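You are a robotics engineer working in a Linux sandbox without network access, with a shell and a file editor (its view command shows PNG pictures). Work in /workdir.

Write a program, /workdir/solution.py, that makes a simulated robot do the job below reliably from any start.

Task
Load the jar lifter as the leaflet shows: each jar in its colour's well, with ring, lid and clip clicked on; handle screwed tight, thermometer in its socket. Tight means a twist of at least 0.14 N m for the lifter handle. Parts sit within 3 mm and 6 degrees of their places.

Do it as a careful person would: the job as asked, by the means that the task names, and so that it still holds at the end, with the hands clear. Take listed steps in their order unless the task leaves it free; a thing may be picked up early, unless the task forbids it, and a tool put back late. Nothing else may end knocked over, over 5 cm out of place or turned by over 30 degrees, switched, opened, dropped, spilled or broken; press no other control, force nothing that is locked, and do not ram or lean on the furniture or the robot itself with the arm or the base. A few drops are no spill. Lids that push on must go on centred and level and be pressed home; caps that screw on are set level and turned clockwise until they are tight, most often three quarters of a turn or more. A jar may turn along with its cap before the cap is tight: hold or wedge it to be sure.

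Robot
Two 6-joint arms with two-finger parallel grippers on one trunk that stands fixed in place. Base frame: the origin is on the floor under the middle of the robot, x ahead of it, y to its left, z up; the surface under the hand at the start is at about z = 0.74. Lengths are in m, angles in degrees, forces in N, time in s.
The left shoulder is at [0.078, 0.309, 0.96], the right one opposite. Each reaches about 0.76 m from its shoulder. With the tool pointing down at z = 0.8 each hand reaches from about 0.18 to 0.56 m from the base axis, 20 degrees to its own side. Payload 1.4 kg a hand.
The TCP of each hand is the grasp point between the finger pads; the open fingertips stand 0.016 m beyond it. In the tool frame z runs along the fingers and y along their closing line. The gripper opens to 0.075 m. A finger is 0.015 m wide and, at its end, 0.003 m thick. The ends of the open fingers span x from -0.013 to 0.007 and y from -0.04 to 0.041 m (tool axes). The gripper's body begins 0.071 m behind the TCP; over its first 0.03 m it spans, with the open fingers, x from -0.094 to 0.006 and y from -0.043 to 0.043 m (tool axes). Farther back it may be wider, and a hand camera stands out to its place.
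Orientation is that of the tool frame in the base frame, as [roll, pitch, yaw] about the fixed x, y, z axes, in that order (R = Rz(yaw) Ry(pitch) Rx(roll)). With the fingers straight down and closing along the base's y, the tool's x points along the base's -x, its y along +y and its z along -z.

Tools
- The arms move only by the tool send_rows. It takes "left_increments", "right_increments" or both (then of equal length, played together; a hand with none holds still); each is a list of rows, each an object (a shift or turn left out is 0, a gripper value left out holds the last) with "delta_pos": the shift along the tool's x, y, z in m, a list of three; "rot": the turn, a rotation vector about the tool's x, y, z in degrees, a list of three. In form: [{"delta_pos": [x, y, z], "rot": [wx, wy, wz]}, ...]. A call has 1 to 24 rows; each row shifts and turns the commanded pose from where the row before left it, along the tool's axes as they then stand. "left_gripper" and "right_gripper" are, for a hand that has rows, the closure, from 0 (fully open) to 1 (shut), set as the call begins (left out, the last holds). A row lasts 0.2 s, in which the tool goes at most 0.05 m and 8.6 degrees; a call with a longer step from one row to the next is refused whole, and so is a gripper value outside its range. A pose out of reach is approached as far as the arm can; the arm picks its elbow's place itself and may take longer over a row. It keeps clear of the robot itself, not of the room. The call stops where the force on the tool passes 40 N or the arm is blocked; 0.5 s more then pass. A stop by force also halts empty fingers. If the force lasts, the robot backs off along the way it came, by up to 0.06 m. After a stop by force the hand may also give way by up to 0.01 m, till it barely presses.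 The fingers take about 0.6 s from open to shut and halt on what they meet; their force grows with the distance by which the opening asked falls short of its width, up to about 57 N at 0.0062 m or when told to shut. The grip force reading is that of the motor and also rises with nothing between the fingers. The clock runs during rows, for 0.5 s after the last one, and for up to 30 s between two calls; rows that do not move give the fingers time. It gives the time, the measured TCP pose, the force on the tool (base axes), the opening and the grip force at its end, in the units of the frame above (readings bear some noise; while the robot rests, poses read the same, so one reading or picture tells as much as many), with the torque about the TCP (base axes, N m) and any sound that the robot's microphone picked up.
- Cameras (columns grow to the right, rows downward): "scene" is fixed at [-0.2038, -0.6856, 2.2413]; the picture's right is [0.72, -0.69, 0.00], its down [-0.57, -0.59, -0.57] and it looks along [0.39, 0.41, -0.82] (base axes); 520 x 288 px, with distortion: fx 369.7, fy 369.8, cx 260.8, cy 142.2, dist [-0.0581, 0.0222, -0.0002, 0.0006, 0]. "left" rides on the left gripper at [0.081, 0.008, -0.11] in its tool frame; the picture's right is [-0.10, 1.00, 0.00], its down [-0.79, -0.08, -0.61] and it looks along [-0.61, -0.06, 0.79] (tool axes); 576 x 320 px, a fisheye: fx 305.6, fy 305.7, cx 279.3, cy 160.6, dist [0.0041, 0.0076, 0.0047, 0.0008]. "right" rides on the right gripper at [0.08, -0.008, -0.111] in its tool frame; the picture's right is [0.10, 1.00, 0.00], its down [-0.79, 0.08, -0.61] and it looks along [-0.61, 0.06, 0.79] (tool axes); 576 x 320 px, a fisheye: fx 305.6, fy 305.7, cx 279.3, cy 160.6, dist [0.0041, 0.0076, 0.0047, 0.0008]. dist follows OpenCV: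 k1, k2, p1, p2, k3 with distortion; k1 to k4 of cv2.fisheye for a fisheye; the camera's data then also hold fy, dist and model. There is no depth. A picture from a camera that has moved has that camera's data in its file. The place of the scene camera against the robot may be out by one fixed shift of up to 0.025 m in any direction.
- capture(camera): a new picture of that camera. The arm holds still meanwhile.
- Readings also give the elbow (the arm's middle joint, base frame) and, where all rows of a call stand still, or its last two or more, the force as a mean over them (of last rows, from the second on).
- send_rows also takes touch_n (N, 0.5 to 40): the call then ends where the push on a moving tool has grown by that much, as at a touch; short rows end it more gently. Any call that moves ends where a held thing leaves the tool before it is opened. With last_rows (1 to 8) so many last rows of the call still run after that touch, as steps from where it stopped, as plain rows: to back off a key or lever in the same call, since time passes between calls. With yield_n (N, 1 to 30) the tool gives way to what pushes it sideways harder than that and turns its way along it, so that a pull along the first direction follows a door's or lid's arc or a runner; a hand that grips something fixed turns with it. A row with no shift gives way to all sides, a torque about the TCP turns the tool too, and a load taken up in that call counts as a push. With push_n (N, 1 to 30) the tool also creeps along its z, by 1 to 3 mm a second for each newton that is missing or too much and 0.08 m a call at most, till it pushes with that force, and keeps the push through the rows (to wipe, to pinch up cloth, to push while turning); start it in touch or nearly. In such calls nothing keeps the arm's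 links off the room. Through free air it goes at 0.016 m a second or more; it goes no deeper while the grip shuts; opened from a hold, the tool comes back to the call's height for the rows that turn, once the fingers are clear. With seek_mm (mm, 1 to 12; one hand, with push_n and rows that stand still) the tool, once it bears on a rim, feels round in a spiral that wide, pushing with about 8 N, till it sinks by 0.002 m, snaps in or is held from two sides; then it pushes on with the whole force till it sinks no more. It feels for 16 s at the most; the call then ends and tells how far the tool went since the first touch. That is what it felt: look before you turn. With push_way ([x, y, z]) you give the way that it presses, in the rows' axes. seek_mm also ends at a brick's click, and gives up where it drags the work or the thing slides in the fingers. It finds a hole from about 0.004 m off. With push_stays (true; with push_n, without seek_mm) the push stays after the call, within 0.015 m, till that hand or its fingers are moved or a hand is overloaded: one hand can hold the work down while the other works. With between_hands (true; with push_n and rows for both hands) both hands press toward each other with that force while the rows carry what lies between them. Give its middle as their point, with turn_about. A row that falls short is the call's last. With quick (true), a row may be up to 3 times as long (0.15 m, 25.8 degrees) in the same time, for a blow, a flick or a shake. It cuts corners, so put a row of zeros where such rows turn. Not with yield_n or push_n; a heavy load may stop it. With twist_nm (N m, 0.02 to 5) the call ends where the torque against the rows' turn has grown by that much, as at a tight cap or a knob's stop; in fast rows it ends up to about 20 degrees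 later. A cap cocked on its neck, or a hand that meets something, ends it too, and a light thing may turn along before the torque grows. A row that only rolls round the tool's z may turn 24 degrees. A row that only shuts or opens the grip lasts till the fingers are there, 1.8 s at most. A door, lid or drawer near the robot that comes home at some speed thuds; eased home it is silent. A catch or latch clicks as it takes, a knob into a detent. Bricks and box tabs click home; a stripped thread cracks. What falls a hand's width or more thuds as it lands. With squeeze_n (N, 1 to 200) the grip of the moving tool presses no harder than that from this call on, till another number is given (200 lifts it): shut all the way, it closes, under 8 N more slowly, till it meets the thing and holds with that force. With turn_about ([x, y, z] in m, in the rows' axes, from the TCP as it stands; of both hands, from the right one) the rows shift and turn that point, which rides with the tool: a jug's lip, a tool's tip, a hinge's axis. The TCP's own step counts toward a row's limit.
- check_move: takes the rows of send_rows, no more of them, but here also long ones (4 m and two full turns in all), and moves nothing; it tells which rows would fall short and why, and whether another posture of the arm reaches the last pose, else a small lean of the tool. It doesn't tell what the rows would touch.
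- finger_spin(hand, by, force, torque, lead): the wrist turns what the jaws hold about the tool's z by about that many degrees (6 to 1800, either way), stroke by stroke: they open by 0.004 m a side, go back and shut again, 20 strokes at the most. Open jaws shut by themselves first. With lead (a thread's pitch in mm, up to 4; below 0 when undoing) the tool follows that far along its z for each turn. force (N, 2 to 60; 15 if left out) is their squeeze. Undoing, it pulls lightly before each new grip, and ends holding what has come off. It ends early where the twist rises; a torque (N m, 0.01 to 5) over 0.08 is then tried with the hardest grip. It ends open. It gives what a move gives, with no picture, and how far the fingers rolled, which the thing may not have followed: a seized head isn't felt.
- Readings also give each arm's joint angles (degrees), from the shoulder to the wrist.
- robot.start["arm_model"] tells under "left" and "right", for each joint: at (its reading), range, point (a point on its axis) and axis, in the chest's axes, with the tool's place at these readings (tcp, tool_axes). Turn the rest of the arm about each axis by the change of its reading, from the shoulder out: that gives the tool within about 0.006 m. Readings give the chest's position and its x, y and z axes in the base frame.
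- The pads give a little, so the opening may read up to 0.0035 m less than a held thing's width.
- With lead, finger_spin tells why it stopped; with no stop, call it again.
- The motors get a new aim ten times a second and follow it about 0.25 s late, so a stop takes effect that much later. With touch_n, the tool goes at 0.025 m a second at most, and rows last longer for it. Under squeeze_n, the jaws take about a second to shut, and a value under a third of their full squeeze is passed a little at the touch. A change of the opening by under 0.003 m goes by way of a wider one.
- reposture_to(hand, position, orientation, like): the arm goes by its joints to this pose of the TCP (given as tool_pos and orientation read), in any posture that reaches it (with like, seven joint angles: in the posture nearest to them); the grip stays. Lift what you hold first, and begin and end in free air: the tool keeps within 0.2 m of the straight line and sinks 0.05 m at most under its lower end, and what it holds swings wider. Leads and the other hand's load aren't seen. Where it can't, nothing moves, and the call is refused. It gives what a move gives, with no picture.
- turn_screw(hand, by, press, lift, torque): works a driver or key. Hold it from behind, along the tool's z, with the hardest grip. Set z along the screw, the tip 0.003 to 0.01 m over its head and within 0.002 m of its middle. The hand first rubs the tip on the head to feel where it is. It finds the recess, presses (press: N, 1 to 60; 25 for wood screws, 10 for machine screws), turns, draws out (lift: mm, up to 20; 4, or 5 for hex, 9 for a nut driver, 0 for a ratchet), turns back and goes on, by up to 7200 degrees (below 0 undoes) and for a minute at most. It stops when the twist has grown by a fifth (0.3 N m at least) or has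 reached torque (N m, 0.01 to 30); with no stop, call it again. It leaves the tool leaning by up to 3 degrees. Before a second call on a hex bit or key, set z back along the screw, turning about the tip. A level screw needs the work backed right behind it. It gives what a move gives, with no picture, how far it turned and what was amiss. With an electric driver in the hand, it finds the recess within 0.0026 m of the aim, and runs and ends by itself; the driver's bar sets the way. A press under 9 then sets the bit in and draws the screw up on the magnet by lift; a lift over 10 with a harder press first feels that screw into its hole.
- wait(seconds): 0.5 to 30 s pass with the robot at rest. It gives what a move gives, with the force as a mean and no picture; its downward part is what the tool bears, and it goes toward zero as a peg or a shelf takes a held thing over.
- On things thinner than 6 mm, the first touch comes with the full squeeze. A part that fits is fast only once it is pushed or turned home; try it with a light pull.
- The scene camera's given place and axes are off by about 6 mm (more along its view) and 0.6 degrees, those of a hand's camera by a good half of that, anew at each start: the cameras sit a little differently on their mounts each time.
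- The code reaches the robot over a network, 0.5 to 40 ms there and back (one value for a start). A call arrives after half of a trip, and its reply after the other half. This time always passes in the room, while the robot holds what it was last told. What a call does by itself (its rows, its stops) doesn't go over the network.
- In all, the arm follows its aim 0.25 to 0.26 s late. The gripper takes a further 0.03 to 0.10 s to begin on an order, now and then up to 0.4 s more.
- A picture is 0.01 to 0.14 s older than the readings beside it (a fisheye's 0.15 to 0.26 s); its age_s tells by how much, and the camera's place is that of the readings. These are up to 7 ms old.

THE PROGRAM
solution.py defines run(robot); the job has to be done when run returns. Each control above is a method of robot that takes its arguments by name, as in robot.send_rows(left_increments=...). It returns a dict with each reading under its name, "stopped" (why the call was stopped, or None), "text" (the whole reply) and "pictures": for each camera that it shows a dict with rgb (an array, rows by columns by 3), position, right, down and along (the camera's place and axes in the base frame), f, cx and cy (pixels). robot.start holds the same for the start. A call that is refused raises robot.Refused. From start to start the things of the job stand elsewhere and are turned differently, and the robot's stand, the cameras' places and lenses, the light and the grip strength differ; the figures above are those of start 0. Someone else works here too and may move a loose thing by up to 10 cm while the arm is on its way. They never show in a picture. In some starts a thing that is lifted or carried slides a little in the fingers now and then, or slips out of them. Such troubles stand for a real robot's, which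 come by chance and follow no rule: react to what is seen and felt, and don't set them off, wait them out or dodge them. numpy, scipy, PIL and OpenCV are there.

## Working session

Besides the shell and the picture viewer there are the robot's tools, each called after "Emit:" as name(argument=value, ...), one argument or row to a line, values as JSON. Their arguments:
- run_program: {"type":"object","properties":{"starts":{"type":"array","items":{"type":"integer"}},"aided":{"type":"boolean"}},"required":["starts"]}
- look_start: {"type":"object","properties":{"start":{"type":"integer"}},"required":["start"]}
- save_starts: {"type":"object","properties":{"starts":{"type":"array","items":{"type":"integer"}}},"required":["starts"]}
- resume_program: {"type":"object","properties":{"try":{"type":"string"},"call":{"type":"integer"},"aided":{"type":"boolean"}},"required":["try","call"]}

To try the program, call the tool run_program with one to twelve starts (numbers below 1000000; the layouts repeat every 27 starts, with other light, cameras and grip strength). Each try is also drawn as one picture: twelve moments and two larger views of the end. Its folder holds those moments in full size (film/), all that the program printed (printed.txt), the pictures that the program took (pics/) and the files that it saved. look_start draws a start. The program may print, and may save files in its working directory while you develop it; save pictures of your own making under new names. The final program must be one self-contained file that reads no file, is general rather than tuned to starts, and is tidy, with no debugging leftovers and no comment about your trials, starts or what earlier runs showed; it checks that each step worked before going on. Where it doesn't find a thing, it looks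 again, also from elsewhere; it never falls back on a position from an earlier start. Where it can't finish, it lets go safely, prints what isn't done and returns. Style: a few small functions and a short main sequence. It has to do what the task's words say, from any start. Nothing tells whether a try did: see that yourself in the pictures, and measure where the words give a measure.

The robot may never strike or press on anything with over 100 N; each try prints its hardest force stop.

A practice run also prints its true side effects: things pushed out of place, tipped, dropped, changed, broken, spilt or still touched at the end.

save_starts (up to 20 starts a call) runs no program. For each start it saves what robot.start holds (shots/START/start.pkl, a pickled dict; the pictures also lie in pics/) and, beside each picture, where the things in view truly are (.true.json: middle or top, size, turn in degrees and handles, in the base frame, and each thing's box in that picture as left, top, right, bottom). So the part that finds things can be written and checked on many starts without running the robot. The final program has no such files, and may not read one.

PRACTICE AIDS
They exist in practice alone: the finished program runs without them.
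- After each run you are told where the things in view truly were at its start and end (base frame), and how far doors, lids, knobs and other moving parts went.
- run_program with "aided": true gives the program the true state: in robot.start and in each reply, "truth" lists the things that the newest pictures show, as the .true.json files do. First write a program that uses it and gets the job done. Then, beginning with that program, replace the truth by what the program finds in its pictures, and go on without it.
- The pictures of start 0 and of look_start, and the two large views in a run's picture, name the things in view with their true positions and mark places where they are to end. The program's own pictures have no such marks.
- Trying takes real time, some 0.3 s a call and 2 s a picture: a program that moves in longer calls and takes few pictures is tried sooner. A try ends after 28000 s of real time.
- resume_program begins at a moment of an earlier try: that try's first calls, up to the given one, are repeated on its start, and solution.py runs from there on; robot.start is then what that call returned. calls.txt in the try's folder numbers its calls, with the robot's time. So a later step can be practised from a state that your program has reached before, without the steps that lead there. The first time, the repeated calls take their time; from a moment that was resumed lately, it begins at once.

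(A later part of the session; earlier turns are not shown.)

View /workdir/view/a.png

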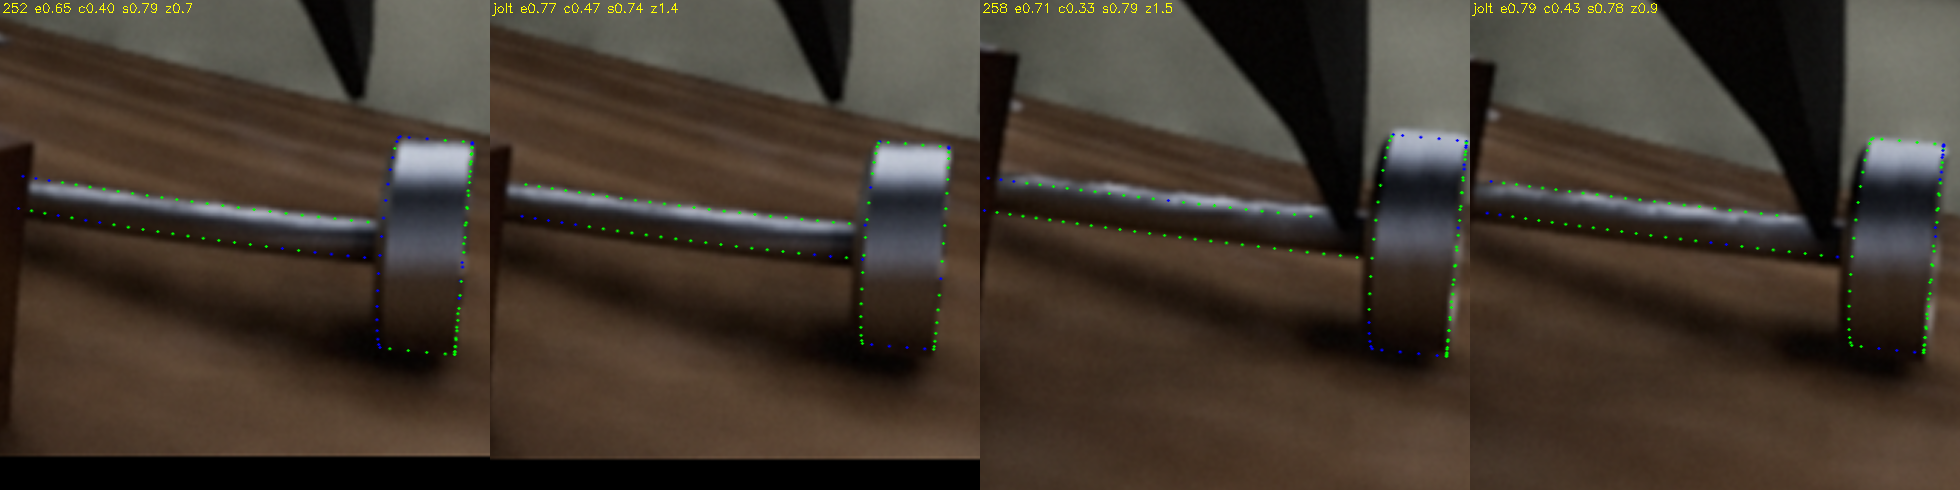

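```bash
cd /workdir; wc src/*.py; cat mk; cat src/e_world.py src/f_arms.py
```

```text
  140   672  5101 src/a_geom.py
  135   820  6104 src/b_shapes.py
   40   358  2499 src/c_models.py
   88   603  4871 src/d_vision.py
  274  1712 14739 src/e_world.py
  216  1396 11753 src/f_arms.py
   99   709  6169 src/g_find.py
  250  1862 13553 src/h_plan.py
  137   952  7329 src/i_look.py
  177   961  7759 src/j_skills.py
  174   993  7898 src/k_fit.py
   86   314  2845 src/l_job.py
 1816 11352 90620 total
#!/bin/sh
cd /workdir; cat src/[a-y]_*.py exp/dev.py exp/common.py "$@" > solution.py
# ---------------------------------------------------------------------------------------- world


class World:
    """The filter's state and covariance, and the things whose poses it holds."""

    def __init__(self):
        self.state, self.cov, self.random = np.zeros(0), np.zeros((0, 0)), np.random.default_rng(0)
        self.arms, self.things = [], [Thing(self, "shelf")]
        self.stock = [Thing(self, kind) for kind in STOCK]
        self.lifter, self.stale, self.errand = self.stock[0], True, None

    def loose(self, kinds=STOCK):
        """The things that are known to stand or lie on the table."""
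        return [thing for thing in self.things if thing.base is self and thing.kind in kinds]

    def claim(self, spread):
        """Add states with these standard deviations, and return their indices."""
        count = len(spread)
        self.state, self.cov = np.pad(self.state, (0, count)), np.pad(self.cov, (0, count))
        slots = np.arange(len(self.state))[-count:]
        self.fade(slots, spread, 0)
        return slots

    def fade(self, slots, spread, keep=1.0):
        """Keep a share of what is known about some states, and add fresh doubt."""
        scale = np.ones(len(self.state))
        scale[slots] = keep
        self.state, self.cov = self.state * scale, self.cov * np.outer(scale, scale)
        self.cov[slots, slots] += np.square(spread)

    def pose(self, state=None):
        return np.eye(4)

    def unhidden(self, points, eye, things, through_glass=False):
        depth = np.zeros(len(points))
        for thing in things:
            local = moved(inverse(thing.pose()), np.vstack([points, eye]))
            depth += sum(s.passed(local[:-1], local[-1]) for s in thing.solids if s.paint != "glass" or not through_glass)
        return depth < 0.5

    def gaps(self, points, skip=(), floor=0):
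        """How far each point is from the table and from the things."""
        flat = points.reshape(-1, 3)
        gaps, squares = flat[:, 2] - floor, size(flat) ** 2
        for thing in set(self.things) - set(skip) if len(flat) else ():
            pose = thing.pose()
            near, = np.nonzero(squares - flat @ (2 * spot(pose)) < (thing.extent + 70) ** 2 - size(spot(pose)) ** 2)
            if len(near):
                gaps[near] = np.minimum(gaps[near], thing.gap(moved(inverse(pose), flat[near])) - thing.berth)
        return gaps.reshape(points.shape[:-1])


class Thing:
    """Some solids that ride on a base: the world, a hand or another thing."""

    def __init__(self, world, kind, solids=None):
        self.world, self.kind, self.solids = world, kind, solids or SHAPES[kind]
        self.skin = np.vstack([solid.skin for solid in self.solids])
        self.slots, self.extent = world.claim([0.01] * 6), size(self.skin).max()
        self.base, self.pivot, self.place = world, np.eye(4), np.eye(4)
        self.berth, self.shoves, self.fallen = {"hand": 30, "shelf": 32}.get(kind, 0), 0, False

    def rides_on(self, thing):
        return self is thing or isinstance(self.base, Thing) and self.base.rides_on(thing)

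    def gap(self, points):
        return np.min([solid.gap(points) for solid in self.solids], 0)

    def put(self, base, pose, spread, pivot=None):
        """Set it on a base; the spread is along and about the axes of a pivot, or else of the base."""
        place = inverse(base.pose()) @ pose
        self.base, self.pivot = base, shift(*spot(place)) if pivot is None else inverse(base.pose()) @ pivot
        self.place = inverse(self.pivot) @ place
        self.world.fade(self.slots, spread, 0)
        return self

    def askew(self, pose):
        """Whether it, or a rod's head, would lean on something at this pose; rings also lie true on their pegs."""
        if self.kind in RODS:
            return ((pose - LIES[self.kind][0]) @ RODS[self.kind])[2, 3] > 4
        rests = [lie for lie in LIES[self.kind] if abs(lie[2, :3]).max() > 0.98] + [shift(z=20)] * (self.kind == "ring")
        return self.kind in HOLDS and size((rests - pose)[:, 2] * [20, 20, 20, 1]).min() > 2.5

    def lay(self, pose, doubt):
        """Set it on the table; a rod's tip may also rest on something."""
        if self.askew(pose):
            return self.put(self.world, pose, [doubt] * 3 + [70 * doubt / self.extent] * 3, shift(*moved(pose, self.skin).mean(0)))
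        yaw = doubt * 40 / self.extent * (self.kind in TURNS or abs(pose[2, 2]) < 0.5) + 0.01
        if self.kind not in RODS:
            return self.put(self.world, pose, [doubt, doubt, 0.02, 0.04, 0.04, yaw])
        head = pose @ RODS[self.kind] @ turn("z", angle(-pose[2, 0], pose[2, 1]))
        head[2, 3] = (LIES[self.kind][0] @ RODS[self.kind])[2, 3]
        return self.put(self.world, head @ inverse(RODS[self.kind]), [doubt, doubt, 0.5, doubt / 2, 0.04, yaw], head @ turn("x", -85))

    def jolt(self, distance):
        """Allow for its having slid about so far on the table or in the fingers."""
        on_table, in_fingers = [1, 1, 0, (self.kind in RODS) / 2, 0, self.kind in TURNS], [0.7, 0.07, 0.7, 0.3, 1.4, 0.3]
        self.world.fade(self.slots, distance * np.array(on_table if self.base is self.world else in_fingers))

    def pose(self, state=None):
        state = self.world.state if state is None else state
        return self.base.pose(state) @ self.pivot @ nudged(np.eye(4), state[..., self.slots]) @ self.place


class Match:
    """The best fit of a thing to a picture, within what the filter allows."""

    def __init__(self, picture, thing):
        self.picture, self.thing, self.world = picture, thing, thing.world
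        self.mask = picture.inside if thing.kind == "fingers" else picture.free
        self.edge = self.colour = self.seen = self.merit = 0.0
        self.z = np.zeros(6)
        root = np.linalg.cholesky(self.world.cov + 1e-9 * np.eye(len(self.world.cov)))
        doubt = step_between(self.relative(self.world.state), self.relative(self.world.state + root.T / 100))
        self.modes = np.linalg.svd(doubt, full_matrices=False)[0].T @ root.T
        ray = np.linspace(spot(picture.camera), spot(thing.pose()), 20)
        self.screens = [t for t in self.world.things if t not in (thing, picture.hand.body)
                        and np.min(size(ray - spot(t.pose())) - np.linspace(10, 10 + thing.extent, 20)) < t.extent]
        if self.outline(loosely=True):
            fits = [copy.copy(self).fit(z) for z in (self.z, self.search())]
            vars(self).update(vars(max(fits, key=lambda m: m.merit - 0.003 * m.z @ m.z)))
            self.merit *= size(self.z) < 5.5

    def fit(self, z):
        self.z = z
        if all(self.outline() and self.refine(reach) for reach in (3, 2)):
            self.edge = np.mean(self.trust * np.exp(-self.miss**2 / 2))
            fits = [lookup(self.picture.paint(p), self.pixels(skin)[0]).mean() for p, skin in self.skins.items()]
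            self.colour = np.mean(fits or self.edge)
            self.merit = 0.8 * self.edge + 0.2 * self.colour
        return self

    def relative(self, state):
        return inverse(self.picture.hand.camera(state)) @ self.thing.pose(state)

    def states(self):
        """The filter's state for this fit, and that state changed a little by each of the six modes of doubt."""
        return self.world.state + (self.z + np.eye(7, 6, -1) / 100) @ self.modes

    def pixels(self, points):
        """Where points of the thing show, and how that changes with the modes."""
        pixels = self.picture.project(moved(self.relative(self.states()), points))
        return pixels[0], (pixels[1:] - pixels[0]) * 100

    def outline(self, loosely=False):
        """Choose the edge and skin points that can be seen; False if they are too few."""
        thing, mask = self.thing, self.picture.inside if loosely else self.mask
        eye = spot(inverse(self.relative(self.world.state + self.z @ self.modes)))

        def bare(points, things):
            return self.world.unhidden(moved(thing.pose(), points), moved(thing.pose(), eye)[0], things, thing.kind not in RODS)

        lines = np.vstack([s.edges(eye) for s in thing.solids])
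        lines = lines[bare(lines[:, :3], [thing])]
        shown = bare(lines[:, :3], self.screens) & lookup(self.mask, self.pixels(lines[:, :3])[0])
        self.points, self.seen = lines[shown, :3], shown.mean()
        along = self.pixels(self.points + lines[shown, 3:] / 10)[0] - self.pixels(self.points)[0]
        du, dv = (along / (size(along)[:, None] + 1e-9)).T
        self.normals, self.grain = np.stack([dv, -du], 1), np.stack([du * du - dv * dv, 2 * du * dv], 1)
        self.skins, upright = {}, thing.kind in RODS and thing.pose()[2, 2] > 0.7  # then its steel mirrors the table
        for paint in sorted({s.paint for s in thing.solids if s.paint != "steel" or not upright} & set(PAINTS)):
            skin = np.vstack([s.skin for s in thing.solids if s.paint == paint])
            skin = skin[bare(skin, self.screens + [thing]) & lookup(self.picture.free, self.pixels(skin)[0])]
            if len(skin) > 3:
                self.skins[paint] = skin[::1 + len(skin) // 40]
        return len(self.points) >= 12

    def search(self):
        """Try many poses against ever sharper maps of edges and paints."""
        rng, few = np.random.default_rng(0), slice(None, None, 1 + len(self.points) // 150)
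        best, width = np.zeros((1, 6)), 1.3 * np.eye(6)
        for sigma in (6, 3, 1.5, 0.8):
            start, slopes = self.pixels(self.points[few])
            axes, spread, _ = np.linalg.svd(slopes.reshape(6, -1) / np.sqrt(len(start)), full_matrices=False)
            if spread[0] < 1.5 * sigma and sigma > 1:
                continue
            z = best[rng.integers(len(best), size=1500)] + rng.normal(size=(1500, 6)) @ width
            grain = blurred(self.picture.grain * self.mask[..., None], sigma)
            score = np.sum(lookup(grain, start + np.tensordot(z - self.z, slopes, 1)) * self.grain[few], 2).mean(1)
            for paint, skin in self.skins.items():
                start, slopes = self.pixels(skin)
                fits = lookup(blurred(self.picture.paint(paint), sigma), start + np.tensordot(z - self.z, slopes, 1))
                score += 0.6 * fits.mean(1) / len(self.skins)
            best = z[np.argsort(0.004 * np.sum(z * z, 1) - score)[:15]]
            self.z, width = best[0], (axes * np.minimum(0.7, 0.8 * sigma / (spread + 1e-9))).T
        return self.z

    def refine(self, reach):
        start = self.pixels(self.points)[0]
        offset, found = self.picture.edges_near(start, self.normals, reach)
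        goal = start + self.normals * offset[:, None]
        self.trust = found * (np.sum(lookup(self.picture.grain, goal) * self.grain, 1) / 0.4).clip(0, 1)
        for _ in range(4):
            pixels, slopes = self.pixels(self.points)
            self.miss, rows = np.sum((goal - pixels) * self.normals, 1), np.sum(slopes * self.normals, 2)
            weight = self.trust / (1 + (4 * self.miss / reach) ** 2) / (0.3 + len(goal) / 150)
            self.information = (rows * weight) @ rows.T + np.eye(6)
            self.z = self.z + np.linalg.solve(self.information, rows @ (weight * self.miss) - self.z)
            if self.thing.kind in RODS:
                self.keep_above_table()
        return True

    def keep_above_table(self):
        heights = (self.thing.pose(self.states()) - LIES[self.thing.kind][0])[:, 2, 3]
        slopes = (heights[1:] - heights[0]) * 100
        way = np.linalg.solve(self.information, slopes)
        self.z = self.z - way * min(0, heights[0]) / (slopes @ way + 0.01)

    def accept(self):
        self.world.state = self.world.state + self.z @ self.modes
        self.world.cov = self.world.cov - self.modes.T @ (np.eye(6) - inverse(self.information)) @ self.modes


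def sight(picture, thing):
    """Update the filter if a picture shows a thing; False if it plainly isn't there, None if it can't be told."""
    world, cov, match = thing.world, thing.world.cov, Match(picture, thing)
    if match.seen > 0.3 and match.merit < 0.78 and thing.kind in STOCK and not isinstance(thing.base, Thing):
        thing.jolt(7)
        jolted, gain = Match(picture, thing), 0.18 if thing.kind in RODS and thing.base is not world else 0.08
        match, world.cov = (jolted, world.cov) if jolted.merit > max(match.merit, 0.42) + gain else (match, cov)
    if match.seen > 0.15 and match.merit > 0.42:
        match.accept()
        return True
    return False if match.seen > 0.6 else None


PLAY = np.array([0.1, 0.08, 0.08, 0.12, 0.12, 0.12])
BACKLASH = np.array([0.17, 0, 0, 0.1, 0.1, 0.05])
STIFFNESS = np.radians([80, 80, 80, 10, 10, 10])  # N m per degree


class Hand:
    """Where a hand truly is: its motors' readings, corrected by the filter."""

    def __init__(self, world, side):
        self.world, self.side, self.joints, self.aim = world, side, np.zeros(6), np.zeros(6)
        self.offset, self.sag = world.claim([0.8, 0.8, 1, 2, 2, 2]), world.claim([0.01, 0.1, 0.2, 0.4, 0.4, 0.01])
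        self.foot, self.mount = world.claim([10, 3, 3, 0.3, 0.8, 0.01]), world.claim([3, 2, 3.5, 0.3, 0.3, 0.3])
        self.play, self.table_tints = world.claim(PLAY), []
        self.sign = np.sign(SHOULDER[side][1])
        self.lens = shift(80.3, 7.9 * self.sign, -110.8) @ turn("z", 90 + 5.6 * self.sign) @ turn("x", -37.74)

    def pose(self, state=None):
        x = self.world.state if state is None else state
        joints = self.joints + self.lash + x[..., self.offset] + x[..., self.sag] * self.load + x[..., self.play]
        return self.footing(x) @ frames(self.side, joints)[6]

    def footing(self, state):
        foot = shift(*SHOULDER[self.side])
        return nudged(foot, state[..., self.foot]) @ inverse(foot)

    def error_at(self, joints):
        x = self.world.state
        return x[self.offset] + x[self.sag] * weight_torques(frames(self.side, joints))

    def frames_at(self, joints):
        return self.footing(self.world.state) @ np.array(frames(self.side, joints + self.error_at(joints)))

    def joints_to(self, tool):
        joints = joints_for(self.side, inverse(self.footing(self.world.state)) @ tool)
        return joints - self.error_at(joints)

    def camera(self, state):
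        return self.pose(state) @ nudged(self.lens, state[..., self.mount])

    def locate(self, tool):
        joints = joints_for(self.side, tool)
        keep = np.exp(-np.abs(joints - self.joints) / 3)
        self.world.fade(self.play, PLAY * np.sqrt(1 - keep**2), keep)
        self.joints, self.load = joints, weight_torques(frames(self.side, joints))
        self.lash = BACKLASH * np.tanh((self.load - STIFFNESS * (self.aim - joints)) / np.repeat([0.2, 0.05], 3))



# ----------------------------------------------------------------------------------------- arms

BAND = np.array([0.3, 0.75, 0.3, 0.4, 0.3, 0.3])  # friction lets each joint trail its aim by so much
SCATTER = np.array([0.13, 0.15, 0.3, 0.3, 0.25, 0.2])  # and stops it so unevenly
DROOP = np.repeat([16, 3.5], 3)  # the most by which the tool comes to rest off its command
SUBSETS = np.array(list(itertools.product((0, 1), repeat=6))[1:])


class Setback(Exception):
    """A step did not work; it may be tried again."""

    weight = 1


class Missing(Setback):
    """A part wasn't found, though it was looked for from several places."""

    weight = 4


def links(chain):
    """Points along the forearm and the wrist's motor."""
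    forearm = np.linspace(spot(chain[2] @ shift(60, 0, 60)), spot(chain[3]), 6)
    return np.stack([*forearm, *(spot(chain[4] @ shift(x)) for x in (0, 40, 78))], -2)


def margin(points):
    """The clearance that points on the gripper need; it grows from the fingertips back."""
    return 1 + 0.04 * (16 - points[:, 2])


def detours(ends, rises):
    """Joint paths between two stances: straight, or rising at some shares of the way, and then also astray."""
    rng, options = np.random.default_rng(0), [ends]
    for lift, share, stray in itertools.product(range(0, 200, 22), rises, (0, 0.1, 0.3, 1)):
        foot = ends[0] + (ends[1] - ends[0]) * np.minimum(1, share * np.array([1, 1, 0, 2, 2, 2]))
        over = [foot, ends[1]] + stray * rng.uniform([-25, -200, 0, -30, -20, -15], [25, 60, 0, 30, 20, 15], (2, 6))
        over[:, 2] = min(440, ends[:, 2].max() + lift)
        over[:, 1] = over[:, 1].clip(120, np.sqrt(514**2 - over[:, 2] ** 2))
        options.append([ends[0], foot, *over, ends[1]])
    for stances in options:
        legs = [np.linspace(a, b, 1 + int(np.ceil(size((b - a) / [2.5, 20, 20, 6, 4, 4]))))[1:] for a, b in itertools.pairwise(stances)]
        yield limited(joints_at(np.vstack([ends[0], *legs])))


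class Arm(Hand):
    def __init__(self, robot, world, side):
        super().__init__(world, side)
        self.robot, self.held, self.chances, self.heard = robot, None, 0, ""
        self.read(robot.start, True)
        self.body, self.fingers = (Thing(world, kind, gripper(75)).put(self, self.pose(), 0.01) for kind in ("hand", "fingers"))
        self.home = shift(200, 500 * self.sign, 260) @ turn("z", 55 * self.sign) @ DOWN
        world.arms.append(self)
        world.things.append(self.body)

    @property
    def other(self):
        return next(arm for arm in self.world.arms if arm is not self)

    def grasp(self):
        """The pose of the held part in the tool's frame."""
        return inverse(self.pose()) @ self.held.pose()

    def read(self, reply, halted):
        """Take in a reply. After a halt, the robot commands the pose that it measures."""
        axes = Rotation.from_euler("xyz", reply[self.side + "_orientation"], degrees=True).as_matrix()
        tool = pose_from(reply[self.side + "_tool_pos"], axes)
        self.reply, self.opening = reply, reply[self.side + "_opening"] * 1000
        self.heard += reply.get("heard") or ""
        if halted:
            self.command, self.aim, self.droop = tool, joints_for(self.side, tool), np.zeros(6)
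        self.locate(tool)

    def send(self, path=(), opening=None, **options):
        """Play a path of joint aims as rows, and come to rest. A nearly straight elbow must move slowly, or it swings."""
        aims = [self.aim]
        for aim in path:
            step = step_between(*frames(self.side, np.array([aims[-1], aim]))[6])
            elbow = abs(aim[2] - aims[-1][2]) / max(0.5, ((aim[2] + aims[-1][2] + 152) / 56) ** 3)
            aims += list(np.linspace(aims[-1], aim, 2 + int(max(size(step[:3]) / 40, size(step[3:]) / 6.5, elbow)))[1:])
        aims += aims[-1:] * 2
        tools = np.array([self.command, *nudged(frames(self.side, np.array(aims[1:]))[6], self.droop)])
        rows = [{"delta_pos": (step[:3] / 1000).tolist(), "rot": step[3:].tolist()}
                for step in step_between(np.eye(4), inverse(tools[:-1]) @ tools[1:])]
        if opening is not None:
            options[self.side + "_gripper"] = float(np.clip(1 - opening / 75, 0, 1))
        for first in range(0, len(rows), 24):
            try:
                reply = self.robot.send_rows(**{self.side + "_increments": rows[first:first + 24]}, **options)
            except self.robot.Refused as refusal:
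                raise Setback(f"a move was refused: {refusal}") from None
            self.aim, self.command = aims[:first + 25][-1], tools[:first + 25][-1]
            halted = reply["stopped"] or "out of reach" in reply["text"]
            self.read(reply, halted)
            self.body.solids = gripper(round(self.opening))
            if self.held and self.opening < 1.5:
                raise Setback(f"the {self.held.kind} slipped out")
            if halted:
                return False
        return True

    def grip(self, opening, squeeze=200):
        self.send([self.aim] * 5, opening, squeeze_n=squeeze)

    def follow(self, path, free=True, **options):
        """Lead the joints along a path, ahead of their friction; in free air, learn how they droop."""
        path = limited(path)
        ways = np.sign(np.diff([self.joints, *path], axis=0).round(3))
        arrived = self.send(path + BAND * ways, **options)
        if free and self.reply["stopped"]:
            raise Setback(f"the {self.side} arm {self.reply['stopped']}")
        if free and arrived:
            lag = step_between(*frames(self.side, np.array([self.joints, path[-1]]))[6])
            self.droop = np.clip(self.droop + np.clip(0.6 * lag, -DROOP / 4, DROOP / 4), -DROOP, DROOP)
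        return arrived

    def glide(self, goal, pace=8, **options):
        """Move the tool in a straight line, by so many mm a row."""
        step = step_between(self.pose(), goal)
        shares = np.linspace(0, 1, 2 + int(size(step * [1, 1, 1, 2, 2, 2]) / pace))
        path = self.joints_to(nudged(self.pose(), shares[:, None] * step))
        self.follow(path[1:] - path[0] + self.joints, **options)

    def settle(self, goal, allowed, point=np.eye(4), tries=5):
        """Twitch as few joints as will do, until a point on the tool is as near its goal as allowed.

        Sideways errors are those that would be left if the shoulder alone brought the point to the goal's height.
        Tells how many twitches it took.
        """
        for n in range(tries):
            here = self.frames_at(self.joints + np.eye(7, 6, -1))[6] @ point
            slopes, weights = step_between(here[0], here[1:]), np.eye(6) / allowed
            weights[2, :2] = -slopes[1, :2] / slopes[1, 2] / allowed[:2]
            error, slopes = step_between(self.pose() @ point, goal @ point) @ weights, slopes @ weights
            steps = error @ np.linalg.pinv(SUBSETS[:, :, None] * slopes)
            cost = size(error - steps @ slopes) ** 2 + SUBSETS @ (SCATTER * size(slopes)) ** 2 + size(steps / 5) ** 2
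            if error @ error < max(1, min(cost.min() / 2, 3)):
                return n
            self.follow([self.joints + steps[cost.argmin()] / max(1, abs(steps[cost.argmin()]).max() / 3)])
        return tries

    def dipped(self, joints, depth):
        """Joint angles that have the tool so much lower by the shoulder alone, which keeps it from straying."""
        reach = size((spot(frames(self.side, joints)[6]) - SHOULDER[self.side])[:2]) - 20
        return joints + np.multiply.outer(angle(depth, reach), np.arange(6) == 1)

    def windup(self, force, point):
        """How far the joints' aims must lead them for the arm to bear on a point with a force."""
        return torques(self.frames_at(self.joints), point, force) / STIFFNESS

    def press(self, force, point):
        lead = self.windup([0, 0, -force], point)
        self.send(np.linspace(self.aim, self.joints + lead + BAND * np.tanh(2 * lead / BAND), 4)[1:])

    def room(self, joints, opening, skip=()):
        """The clearance to spare at these joint angles: for the fingertips with their load, and for the rest of the arm."""
        chain, points = self.frames_at(joints), probes(round(opening))
        margins = margin(points)
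        if self.held and self.held not in skip:
            load = moved(inverse(self.pose()) @ self.held.pose(), thinned(self.held.skin, 8))
            points, margins = np.vstack([points, load]), np.append(margins, np.ones(len(load)))
        points, margins = np.concatenate([moved(chain[6], points), links(chain)], -2), np.append(margins, [42] * 9)
        gaps = self.world.gaps(points, (self.body, self.held, *skip))
        if self.other.body not in skip:
            gaps = np.minimum(gaps, size(points[..., None, :] - links(self.other.frames_at(self.other.joints))).min(-1) - 45)
        return np.stack([(gaps - margins)[..., group].min(-1) for group in (margins < 2.3, margins >= 2.3)], -1)

    def strain(self, tools, opening, skip=(), berth=0):
        """How awkward each tool pose is: infinite where it is out of reach or collides."""
        joints = self.joints_to(tools)
        cost, able = np.full(tools.shape[:-2], np.inf), slack(joints) > 0
        room = self.room(joints[able], opening, skip) - berth
        tightness = np.exp(-room.clip(0) / [3, 5]) @ [1, 2] + np.exp(-slack(joints[able]) / 5)
        cost[able] = np.where(room.min(-1) > 0, tightness, np.inf)
        return cost + ((joints[..., 2] + 35).clip(None, 0) / 20) ** 2 + (joints[..., 4] / 80) ** 2

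    def route(self, goal, opening):
        """A short joint path to a pose that leaves room, or None. A load is carried low, lest it fall far."""
        ends = stance_for(self.side, frames(self.side, np.array([self.joints, self.joints_to(goal)]))[6])
        paths, best, least = list(detours(ends, (0, 0.3, 0.5, 0.7) if self.held else (0, 0))), None, np.inf
        tolls = [np.sum(2 + bool(self.held) * frames(self.side, path)[6][:, 2, 3] / 40) for path in paths]
        for n in itertools.takewhile(lambda n: tolls[n] < least, np.argsort(tolls, kind="stable")):
            room, steps = self.room(paths[n], opening), 1.5 * np.arange(len(paths[n]))[:, None]
            wanted = np.minimum(room[0] + steps, room[-1] + steps[::-1]).clip(None, 18)
            lack = np.max((wanted - room) / np.where(room > 2, 4, 1), initial=0)
            if lack < 4 and tolls[n] + 25 * lack**2 < least:
                best, least = paths[n], tolls[n] + 25 * lack**2
        return best

    def travel(self, goal, opening=None):
        for _ in range(3):
            path = self.route(goal, max(self.opening, opening or 0))
            if path is None:
                raise Setback(f"the {self.side} arm finds no free way")
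            if self.follow(path[-max(1, len(path) - 1):], opening=opening):
                return

    def picture(self):
        """A new picture; its camera's place tells how far the arm has crept since the last reading."""
        data = self.robot.capture(camera=self.side)["pictures"][self.side]
        self.locate(pose_from(data["position"], np.transpose([data["right"], data["down"], data["along"]])) @ inverse(self.lens))
        return Picture(data, self)

    def fit_fingers(self, picture):
        """Learn from the fingers' outline how the camera sits on its mount."""
        self.fingers.solids = [Wire(np.vstack([f[0, 2], f[:3, 3]])) for f in (finger(s, self.opening) for s in (-1, 1))]
        sight(picture, self.fingers)

    def look(self, *things):
        """Take a picture, and tell for each thing whether it was where it should be."""
        picture = self.picture()
        self.world.lifter.jolt(0.15)
        return [sight(picture, thing) for thing in things]
```

```bash
cd /workdir; cat src/h_plan.py src/i_look.py
```

```text
# ------------------------------------------------------------------------------------- planning

# Where a part can be gripped: a frame whose y is the closing line, the width there, the depth beyond the TCP,
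# the lowest height for the fingertips, and the costs of carrying and of fitting the part by that hold.
NEVER = np.inf
HOLDS = {
    **{jar: [(shift(z=58), 56, 4, 0, 0, 0)] for jar in JARS},
    "ring": [(shift(z=2.5), 56, 9, -4, 0, 0), (shift(z=2.5), 56, 13, 1.3, 1, 1)],
    "lid": [(shift(z=8), 53, 11, 2.5, 0, 0), (shift(z=4), 53, 11, -9, 1, NEVER)],
    "clip": [(shift(z=33), 15, 11, 27.5, 0, 0), (shift(z=32) @ turn("z", 90), 20, 14, 29.5, 0, 0.3),
             (shift(z=17) @ turn("z", 90), 63, 11, 0, 1, NEVER)],
    "handle": [(shift(z=132), 32, 3, 0, 0.5, 0), (shift(z=132), 32, 7, 0, 1, 1), (shift(z=139), 32, 10, 0, 1.5, NEVER),
               (shift(z=110), 14, 12, 0, 1, NEVER), (shift(z=95), 14, 7, 0, 0, NEVER),
               *((shift(z=z), 14, 11, 0, 0.5 + (95 - z) / 50, NEVER) for z in (95, 75, 55, 35))],
    "thermometer": [(shift(z=120), 38, 1, 0, 0, 0), (shift(z=120), 38, 7, 0, 1, 1), (shift(z=90), 6, 6, 0, 0.3, NEVER),
                    *((shift(z=z), 6, 11, 0, (130 - z) / 50, NEVER) for z in (90, 72, 55)),
                    *((shift(z=119.6) @ turn("x", a) @ shift(z=15), 13, 9, 0, 1, NEVER) for a in (-90, 90))],
}


class Hold:
    """Tool poses, in a part's frame, that grip one place on it: by spin about the part's axis, and by lean."""

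    def __init__(self, kind, frame, width, depth, floor, carrying, fitting):
        leans = np.arange(-140, 141, 7.0) if kind in RODS else np.r_[-180:-60:10, -60:60:5, 60:180:10]
        tools = frame @ turn("y", -leans) @ DOWN @ shift(0.4 * (17 - depth), 0, -depth)
        tools = shift(z=(floor - moved(tools, probes(0)[:8])[..., 2].min(1)).clip(0)) @ tools
        self.width, self.opening = width, min(75, width + (10 if width < 15 else 13))
        points = moved(tools, np.vstack([probes(width + 2), probes(self.opening)]))
        fits = np.min([solid.gap(points).min(1) for solid in SHAPES[kind]], 0) > 0.7
        self.spins, leans = turn("z", np.arange(0, 360, 180 if kind == "clip" else 6)), leans[fits]
        self.tools = self.spins[:, None] @ tools[fits]
        self.carrying = carrying + ((leans / 400) ** 2 if kind in RODS else np.hypot(1, leans / 25) - (abs(leans - 10) < 46))
        self.fitting = np.where(abs(leans) < (99 if kind in RODS else 61), fitting + (leans / 50) ** 2 + (leans < -10), NEVER)


@functools.cache
def holds(kind):
    return [Hold(kind, *row) for row in HOLDS[kind]]


Grasp = collections.namedtuple("Grasp", "cost arm hold tool")


def cheapest(options):
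    return min(options, key=lambda option: option[0])


def raised(tool, distance):
    """The tool moved upward, but not along its closing line."""
    way = tool[..., 2, :3] * [1, 0, 1]
    return tool @ shift(*np.moveaxis(way, -1, 0) * distance / (size(way) + 1e-9))


def backed(tool):
    """A pose from which the camera has the gripped place in full view."""
    return raised(tool, 30) @ shift(z=-45)


def efforts(arm, tools, opening, prior, skip, berth=0):
    """What it costs to come to each tool pose and to leave it, on top of a prior cost."""
    cost = np.where(tools[..., 2, 2] < 0.1, prior + (tools[..., 2, 1] / 0.4) ** 2, np.inf)
    for stage in (tools, shift(z=35) @ tools, backed(tools)):
        able = np.isfinite(cost)
        if able.any():
            cost[able] += arm.strain(stage[able], opening, (arm.other.body, *skip), berth) / 2
    return cost


def leans_at(part, pose):
    """For each arm and hold, what each lean costs for fitting a part at this pose."""
    return {(arm, hold): efforts(arm, pose @ hold.tools, hold.opening, hold.fitting, [part]).min(0)
            for arm in part.world.arms for hold in holds(part.kind)}


def best_grasp(part, pose, leans=None, skip=()):
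    """The cheapest grasp of a part at this pose: for carrying it, or given what each lean costs at its seat."""
    leans = leans or {(arm, hold): hold.carrying for arm in part.world.arms for hold in holds(part.kind)}
    costs = {(arm, hold): efforts(arm, pose @ hold.tools, hold.opening, prior, [part, *skip])
             for (arm, hold), prior in leans.items()}
    return cheapest(Grasp(cost.min(), arm, hold, hold.tools.reshape(-1, 4, 4)[cost.argmin()])
                    for (arm, hold), cost in costs.items())


def swept(costs, steps):
    """For each spin, the highest cost on a clockwise turn of so many steps from it."""
    return np.max([np.roll(costs, n, 0) for n in range(steps + 1)], 0)


def spun(arm, pose, steps=0):
    """What it costs to let go of the held part at a pose, the pose with the easiest spin, and the drop that is left."""
    poses = pose @ holds(arm.held.kind)[0].spins
    tools = poses @ inverse(arm.grasp())
    points = probes(round(arm.opening + 11))
    drops = (margin(points) - moved(tools, points)[..., 2]).max(1).clip(0, 65 if arm.held.askew(pose) else 8)
    cost = swept(efforts(arm, shift(z=drops) @ tools, arm.opening + 11, drops / 5, [arm.held], -2), steps)
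    return cost.min(), poses[cost.argmin()], drops[cost.argmin()]


def middle(thing):
    """The point on the table under a thing's middle, or under a rod's head."""
    return spot(thing.pose() @ RODS.get(thing.kind, shift(z=thing.skin[:, 2].mean()))) * [1, 1, 0]


def remoteness(thing, offset=np.zeros(3)):
    """How far a thing would be from the nearer shoulder; a place close under the robot counts as far too."""
    place = middle(thing) + offset
    return np.maximum(np.min([size((place - at)[..., :2]) for at in SHOULDER.values()], 0), 950 - 2 * place[..., 0])


def burdens(part):
    """The rods that lie on a part."""
    return [rod for rod in part.world.loose(RODS) if rod is not part
            and part.gap(moved(inverse(part.pose()) @ shift(z=[-4, -10, -18]) @ rod.pose(), rod.skin)).min() < 0]


def prod(arm):
    """What an arm pushes with, in its tool's frame: the end and the sides of the held rod or of the shut fingers."""
    if arm.held:
        return spot(arm.grasp()), moved(arm.grasp(), arm.held.skin[arm.held.skin[:, 2] < 50])
    return np.array([0, 0, 16]), thinned(np.vstack([solid.lines[:, :3] for solid in gripper(0)[:2]]), 4)


def rate_shoves(arm, thing, plans):
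    """For pushes through a thing's middle: their costs, the tool's first poses and its shifts.

    A plan holds the prod's bearing, distance and height, the tool's yaw, tilt and spin, and the push's length.
    """
    world, (end, sides) = arm.world, prod(arm)
    bearing, out, z, yaw, tilt, spin, length = plans.T
    tools = shift(*middle(thing)) @ turn("z", bearing) @ shift(out, 0, z)
    tools = tools @ turn("z", yaw - bearing) @ turn("y", -tilt) @ DOWN @ turn("z", spin) @ shift(*-end)
    tips = moved(tools, sides)
    gaps = thing.gap(moved(inverse(thing.pose()), tips))
    ways = (middle(thing) - tips[np.arange(len(tips)), gaps.argmin(1)]) * [1, 1, 0]
    ways *= (np.sign(remoteness(thing, -ways) - remoteness(thing, ways)) / size(ways))[:, None]
    shoves, riders = ways * length[:, None], [t for t in world.things if t.rides_on(thing)]
    bite = thing.gap(moved(inverse(thing.pose()), tips + 22 * ways[:, None] + [0, 0, 4])).min(1)
    light = set(world.things) - set(world.loose(["lifter", "block", "board"]))
    berth = world.gaps(moved(thing.pose(), thinned(thing.skin, 10)) + shoves[:, None], {thing, *light}, -99).min(1)
    faults = [abs(gaps.min(1) - 4.5) - 1.5, bite + 1, -berth]
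    for stage, skip in ((backed(tools), []), (tools, []), (shift(*shoves.T) @ tools, riders)):
        joints = arm.joints_to(stage).clip(LOWEST + 1, HIGHEST - 1)
        faults += [size(spot(arm.frames_at(joints)[6] - stage)) - 0.5, 2 - arm.room(joints, 0, [arm.other.body, *skip]).min(1)]
    crowding = (thing.kind in HOLDS) * (45 - berth).clip(0) / 2
    stretch = (-40 - arm.joints_to(tools)[:, 2]).clip(0)
    return remoteness(thing, shoves) + crowding + (abs(tilt) + stretch) / 5 + 10 * np.clip(faults, 0, None).sum(0), tools, shoves


def best_shove(arm, thing):
    """The best way for an arm to push a thing into easier reach; the block must stay about where it is."""
    top, (x, y, _) = moved(thing.pose(), thing.skin)[:, 2].max().clip(10, 38), middle(thing) - SHOULDER[arm.side]
    bearings, yaws, tilts, spins = angle(y, x) + [-90, 90], angle(y, x) + [-20, 20], (0, 65), (-110, 110)
    if arm.held:
        tilts, spins = (50, 90), (-30, 30)
    elif middle(thing)[0] < 260:
        bearings, yaws, tilts, spins = (100, 260), (-60, 60), (-60, 0), (-180, 180)
    lengths = (15, 90 if arm.held else 35 if thing.kind == "block" else 55)
    bounds = [bearings, (15, 38 if thing.kind in RODS else thing.extent + 20), (3, top - 6), yaws, tilts, spins, lengths]
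    plan = differential_evolution(lambda plans: rate_shoves(arm, thing, plans.T)[0], bounds, maxiter=80, tol=0.001,
                                  seed=arm.world.random, polish=False, vectorized=True, updating="deferred").x
    return *(values[0] for values in rate_shoves(arm, thing, plan[None])), arm


WORKPLACE = np.array([330, 0, 0])  # both hands work on the lifter with ease when it stands here


def best_haul(lifter):
    """The shift that takes the lifter to a good place, and the things that are in its way."""
    centre, bother, options = middle(lifter), 25 + 15 * sum(t.rides_on(lifter) for t in lifter.world.things), []
    outlines = {t: moved(t.pose(), thinned(t.skin, 8)) * [1, 1, 0] - centre for t in lifter.world.loose() if t is not lifter}
    for way in [np.zeros(3), *np.mgrid[-20:81:10, -130:131:13, :1].reshape(3, -1).T + WORKPLACE - centre]:
        track = np.linspace(0, way, 20)[:, None]
        blockers = [t for t, outline in outlines.items() if size(outline - track).min() < min(114, size(outline).min() - 1)]
        clearing = sum(60 if thing.kind in HOLDS else 999 for thing in blockers)
        options.append((size((centre + way - WORKPLACE) / [10, 8, 1]) ** 2 + bother * way.any() + clearing, way, blockers))
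    return cheapest(options)[1:]


def free_places(part, lie):
    """Poses for a part on free stretches of the table."""
    x, y, yaw = part.world.random.uniform([280, -450, 0], [620, 450, 360], (1000, 3)).T
    poses = shift(x, y) @ turn("z", yaw) @ lie
    room = part.world.gaps(moved(poses, thinned(part.skin, 15)), (part,), floor=-99).min(1)
    return poses[(room > 35) & (size(spot(poses) - WORKPLACE) > 170)]


def best_place(arm, leans):
    """Where to set the held part down: the cost, the pose and the drop; leans are those at which it can be fitted."""
    part, options = arm.held, []
    for rank, lie in enumerate(LIES[part.kind]):
        places = (spun(arm, place) for place in free_places(part, lie)[:150])
        for cost, pose, drop in itertools.islice((place for place in places if place[0] < NEVER), 40):
            onward = best_grasp(part, pose, leans).cost if leans else 0
            if rank and onward > 3:
                onward = 3 + best_grasp(part, pose).cost / 2
            options.append((cost / 3 + min(9, onward), pose, drop))
        if options:
            return cheapest(options)
    raise Setback(f"there is no place to put the {part.kind}")


# The height of each part's seat on its base, how far above it the two begin to overlap, and the push (N) that seats it.
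FITS = {"handle": (25.2, 10, 0), **{jar: (12, 16, 3) for jar in JARS}, "ring": (72, 11, 4), "lid": (76, 7, 12),
        "clip": (68, 23, 12), "thermometer": (12, 30, 5)}


class Seat:
    """The place of a part on the lifter or on a jar."""

    def __init__(self, kind, base, at=(0, 0)):
        height, self.entry, self.push = FITS[kind]
        self.kind, self.base, self.place = kind, base, shift(*at, height)
        self.spin, self.part, self.done, self.detours = np.eye(4), None, False, 0

    def pose(self):
        return self.base.pose() @ self.place

    def tool(self, arm, height):
        """The tool pose that has the held part so high over the seat."""
        return self.pose() @ self.spin @ shift(z=height) @ inverse(arm.grasp())

    def height(self, part):
        return (inverse(self.pose()) @ part.pose())[2, 3]

    def miss(self, part):
        return size(spot(part.pose() - self.pose())[:2])

    def holds(self, part, height=0):
        off = shift(z=-height) @ inverse(self.pose()) @ part.pose()
        return size(spot(off)) < 2.8 and angle(size(off[:2, 2]), off[2, 2]) < 5.5

    def take(self, part, height=0):
        self.part = part.put(self.base, self.pose() @ shift(z=height), [0.6, 0.6, 0.1 + height / 3, 0.1, 0.1, 0.01])
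        part.berth = 5 * (part.kind == "handle")


def behind(thing):
    """A seat for the thermometer that has it reach down behind a far thing."""
    seat, away = Seat("thermometer", thing), min((middle(thing) - at for at in SHOULDER.values()), key=size)
    seat.place = inverse(thing.pose()) @ shift(*middle(thing)) @ turn("z", angle(away[1], away[0])) @ shift(50, 0, 25) @ turn("y", -28)
    return seat


def seats_in_order(world):
    """The leaflet's steps; of the three wells, the farthest comes first."""
    lifter, wells = world.lifter, {jar: WELLS[JARS[jar.kind][0]] for jar in world.stock if jar.kind in JARS}
    jars = sorted(wells, key=lambda jar: -(lifter.pose() @ shift(*wells[jar]))[0, 3])
    return [Seat("handle", lifter), *(Seat(jar.kind, lifter, wells[jar]) for jar in jars),
            *(Seat(kind, jar) for kind in ("ring", "lid", "clip") for jar in jars), Seat("thermometer", lifter, SOCKET)]

# --------------------------------------------------------------------------------- looking round

# Where the left hand goes to see its half of the table: x, y, z, yaw, tilt.
LOOKOUTS = np.array([(400, 70, 220, -15, 8), (250, 140, 250, -20, -3), (220, 380, 250, 15, -3),
                     (400, 440, 240, 20, 3), (470, 250, 220, -5, 10)])


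def overview(world, stray):
    """Pictures of the whole table, from the lookouts or from places some way off them."""
    for arm in world.arms:
        arm.other.travel(arm.other.home)
        for x, y, z, yaw, tilt in LOOKOUTS + stray * world.random.uniform([0, -50, 0, -20, 0], [50, 50, 20, 20, 12], (5, 5)):
            tool = shift(x, y * arm.sign, z) @ turn("z", yaw * arm.sign) @ turn("y", -tilt) @ DOWN
            if np.isfinite(arm.strain(tool[None], 75, berth=10)):
                arm.travel(tool, 0)
                yield arm.picture()


def surroundings(thing, reach):
    return middle(thing)[:2] + [[-reach], [reach]]


def scrutinize(thing):
    """Look for a thing from close by, around the place where it is thought to be."""
    world, pictures = thing.world, []
    for arm in world.arms:
        if size(middle(thing) - SHOULDER[arm.side]) < max(720, remoteness(thing) + 60):
            arm.other.travel(arm.other.home)
            pictures += [arm.picture() for _ in vantages(arm, middle(thing) + [0, 0, thing.pose()[2, 3] + 15], [thing])]
    return Finder(world, pictures, surroundings(thing, 110)).find(thing)


def rummage(thing, finder):
    """Find a thing that may have fallen: where it seems to lie, or else where it was lost."""
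    known, lost = thing in thing.world.things, thing.pose()
    finders = [Finder(thing.world, finder.pictures, surroundings(thing, 200))] * known + [finder]
    if any([finder.find(thing, least=0.42) for finder in finders]) and scrutinize(thing):
        return True
    return known and scrutinize(thing.lay(lost, 5))


def survey(world):
    """Find everything that stands on the table; look again from elsewhere while something is missing."""
    leaning = [thing for thing in world.loose() if thing.askew(thing.pose()) and not thing.fallen]  # known from close by
    sought = sorted((t for t in world.stock if t.base is world and t not in leaning), key=lambda thing: thing.fallen)
    for stray in (0.3, 1, 1):
        finder = Finder(world, list(overview(world, stray)))
        for thing in list(sought):
            if rummage(thing, finder) if thing.fallen else finder.find(thing):
                sought.remove(thing)
            thing.fallen = thing in sought and thing.kind in HOLDS and (thing in world.things or stray == 1)
        if not sought:
            break
    world.things[:] = [thing for thing in world.things if thing not in sought or thing.kind not in HOLDS]
    world.stale = False


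def circle_lifter(arm, views):
    """View the lifter from these distances, yaws and tilts."""
    lifter = arm.world.lifter
    for n, (distance, yaw, tilt) in enumerate(views):
        away = spot(lifter.pose()) - SHOULDER[arm.side]
        tilts = tilt + np.clip((size(away[:2]) - 470) / 4, 0, 30) + np.arange(0, 30, 5)
        tools = shift(*spot(lifter.pose()) + [0, 0, 30]) @ turn("z", angle(away[1], away[0]) + yaw) @ turn("y", -tilts) @ DOWN @ shift(z=-distance)
        arm.travel(tools[np.isfinite(arm.strain(tools, 75)).argmax()], 75 * (n % 2))
        picture = arm.picture()
        arm.fit_fingers(picture)
        if not sight(picture, lifter):
            raise Setback("the lifter is not where it was")


def calibrate(world):
    """Find the lifter and learn both arms' errors on it; the last view shows that it has stayed put."""
    found = (p for p in overview(world, 0.3) if Finder(world, [p]).find(world.lifter, 25))
    picture = next(found, None)
    if not picture:
        raise Setback("the lifter is nowhere to be seen")
    first = next(arm for arm in world.arms if arm.side == picture.hand.side)
    views = [(170, 0, 10), (130, 40, 8), (130, -40, 8), (130, 0, 30), (190, -15, -8), (100, 0, 3)]
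    for arm, count in ((first, 6), (first.other, 6), (first, 1)):
        arm.other.travel(arm.other.home)
        circle_lifter(arm, views[:count])


def watch(arm, *things):
    """See that these things and their neighbours are where they should be; False if they are all hidden."""
    picture, world = arm.picture(), arm.world
    if arm.held:
        arm.held.jolt(1.4)
        sight(picture, arm.held)
    near = [t for t in world.loose() if t not in things and size(spot(t.pose()) - spot(arm.pose())) < 200]
    seen = {thing: sight(picture, thing) for thing in (*things, *near)}
    for thing in seen:
        if seen[thing] is False and thing.base is world:
            before = thing.pose()
            seen[thing] = not thing.fallen and Finder(world, [picture], surroundings(thing, 260)).find(thing)
            if not seen[thing] and thing in things or size(moved(thing.pose() - before, thing.skin)).max() > 12:
                thing.fallen = thing.kind in HOLDS
                raise Setback(f"the {thing.kind} is not where it was")
    return any(seen[thing] for thing in things)


def viewpoints(arm, points, things):
    """Free tool poses whose cameras see the first of some points, and the share of them all that each sees."""
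    arm.grip(0)
    picture, away = arm.picture(), points[0] - SHOULDER[arm.side]
    yaw, tilt, aside, ahead, far = arm.world.random.uniform([-80, -10, -38, 15, 170], [80, 50, 38, 35, 380], (1500, 5)).T
    in_view = spot(arm.lens) + spot(turn("y", -ahead) @ turn("x", aside) @ shift(z=far))
    tools = shift(*points[0]) @ turn("z", angle(away[1], away[0]) + yaw) @ turn("y", -tilt) @ DOWN @ shift(*-in_view.T)
    tools = tools[arm.strain(tools, 0, berth=15) < 1][:300]
    seen = lookup(picture.free, picture.project(moved(inverse(tools @ arm.lens), points)))
    screens = [t for t in arm.world.things if t not in (arm.body, *things) and size(spot(t.pose()) - points[0]) < 300]
    seen &= np.reshape([arm.world.unhidden(points, eye, screens) for eye in spot(tools @ arm.lens)], seen.shape) > 0
    return tools[seen[:, 0]], seen[seen[:, 0]].mean(1)


def vantages(arm, foot, things):
    """Take a hand to two places, far apart, from which it sees a point and what stands over it."""
    upward = between([0, 0, 0], [0, 0, np.clip(things[-1].extent, 100, 130)], 10)
    tools, shares = viewpoints(arm, foot + np.vstack([upward, 50 * circle(1, 1) - [0, 0, 8]]), things)
    rays = spot(tools @ arm.lens) - foot
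    squares = size(rays)[:, None, None] ** 2
    worth = (np.eye(3) * squares - rays[:, None] * rays[..., None]) * (300 * shares[:, None, None] / squares) ** 2
    doubt = np.trace(inverse(worth[:, None] + worth + np.eye(3) / 100)[..., :2, :2], 0, 2, 3)
    ranking = doubt.min(1, initial=np.inf).argsort()
    for _ in range(2):
        for chosen in itertools.islice((n for n in ranking[:30] if arm.route(tools[n], 0) is not None), 1):
            arm.travel(tools[chosen])
            yield
            ranking = doubt[chosen].argsort()


def observe(arm, foot, things):
    """Look at a part on or over its seat from two sides; False if it or its base isn't seen."""
    seen = [arm.look(*things) for _ in vantages(arm, foot, things)]
    return any(any(view[:-1]) for view in seen) and any(view[-1] for view in seen)
```

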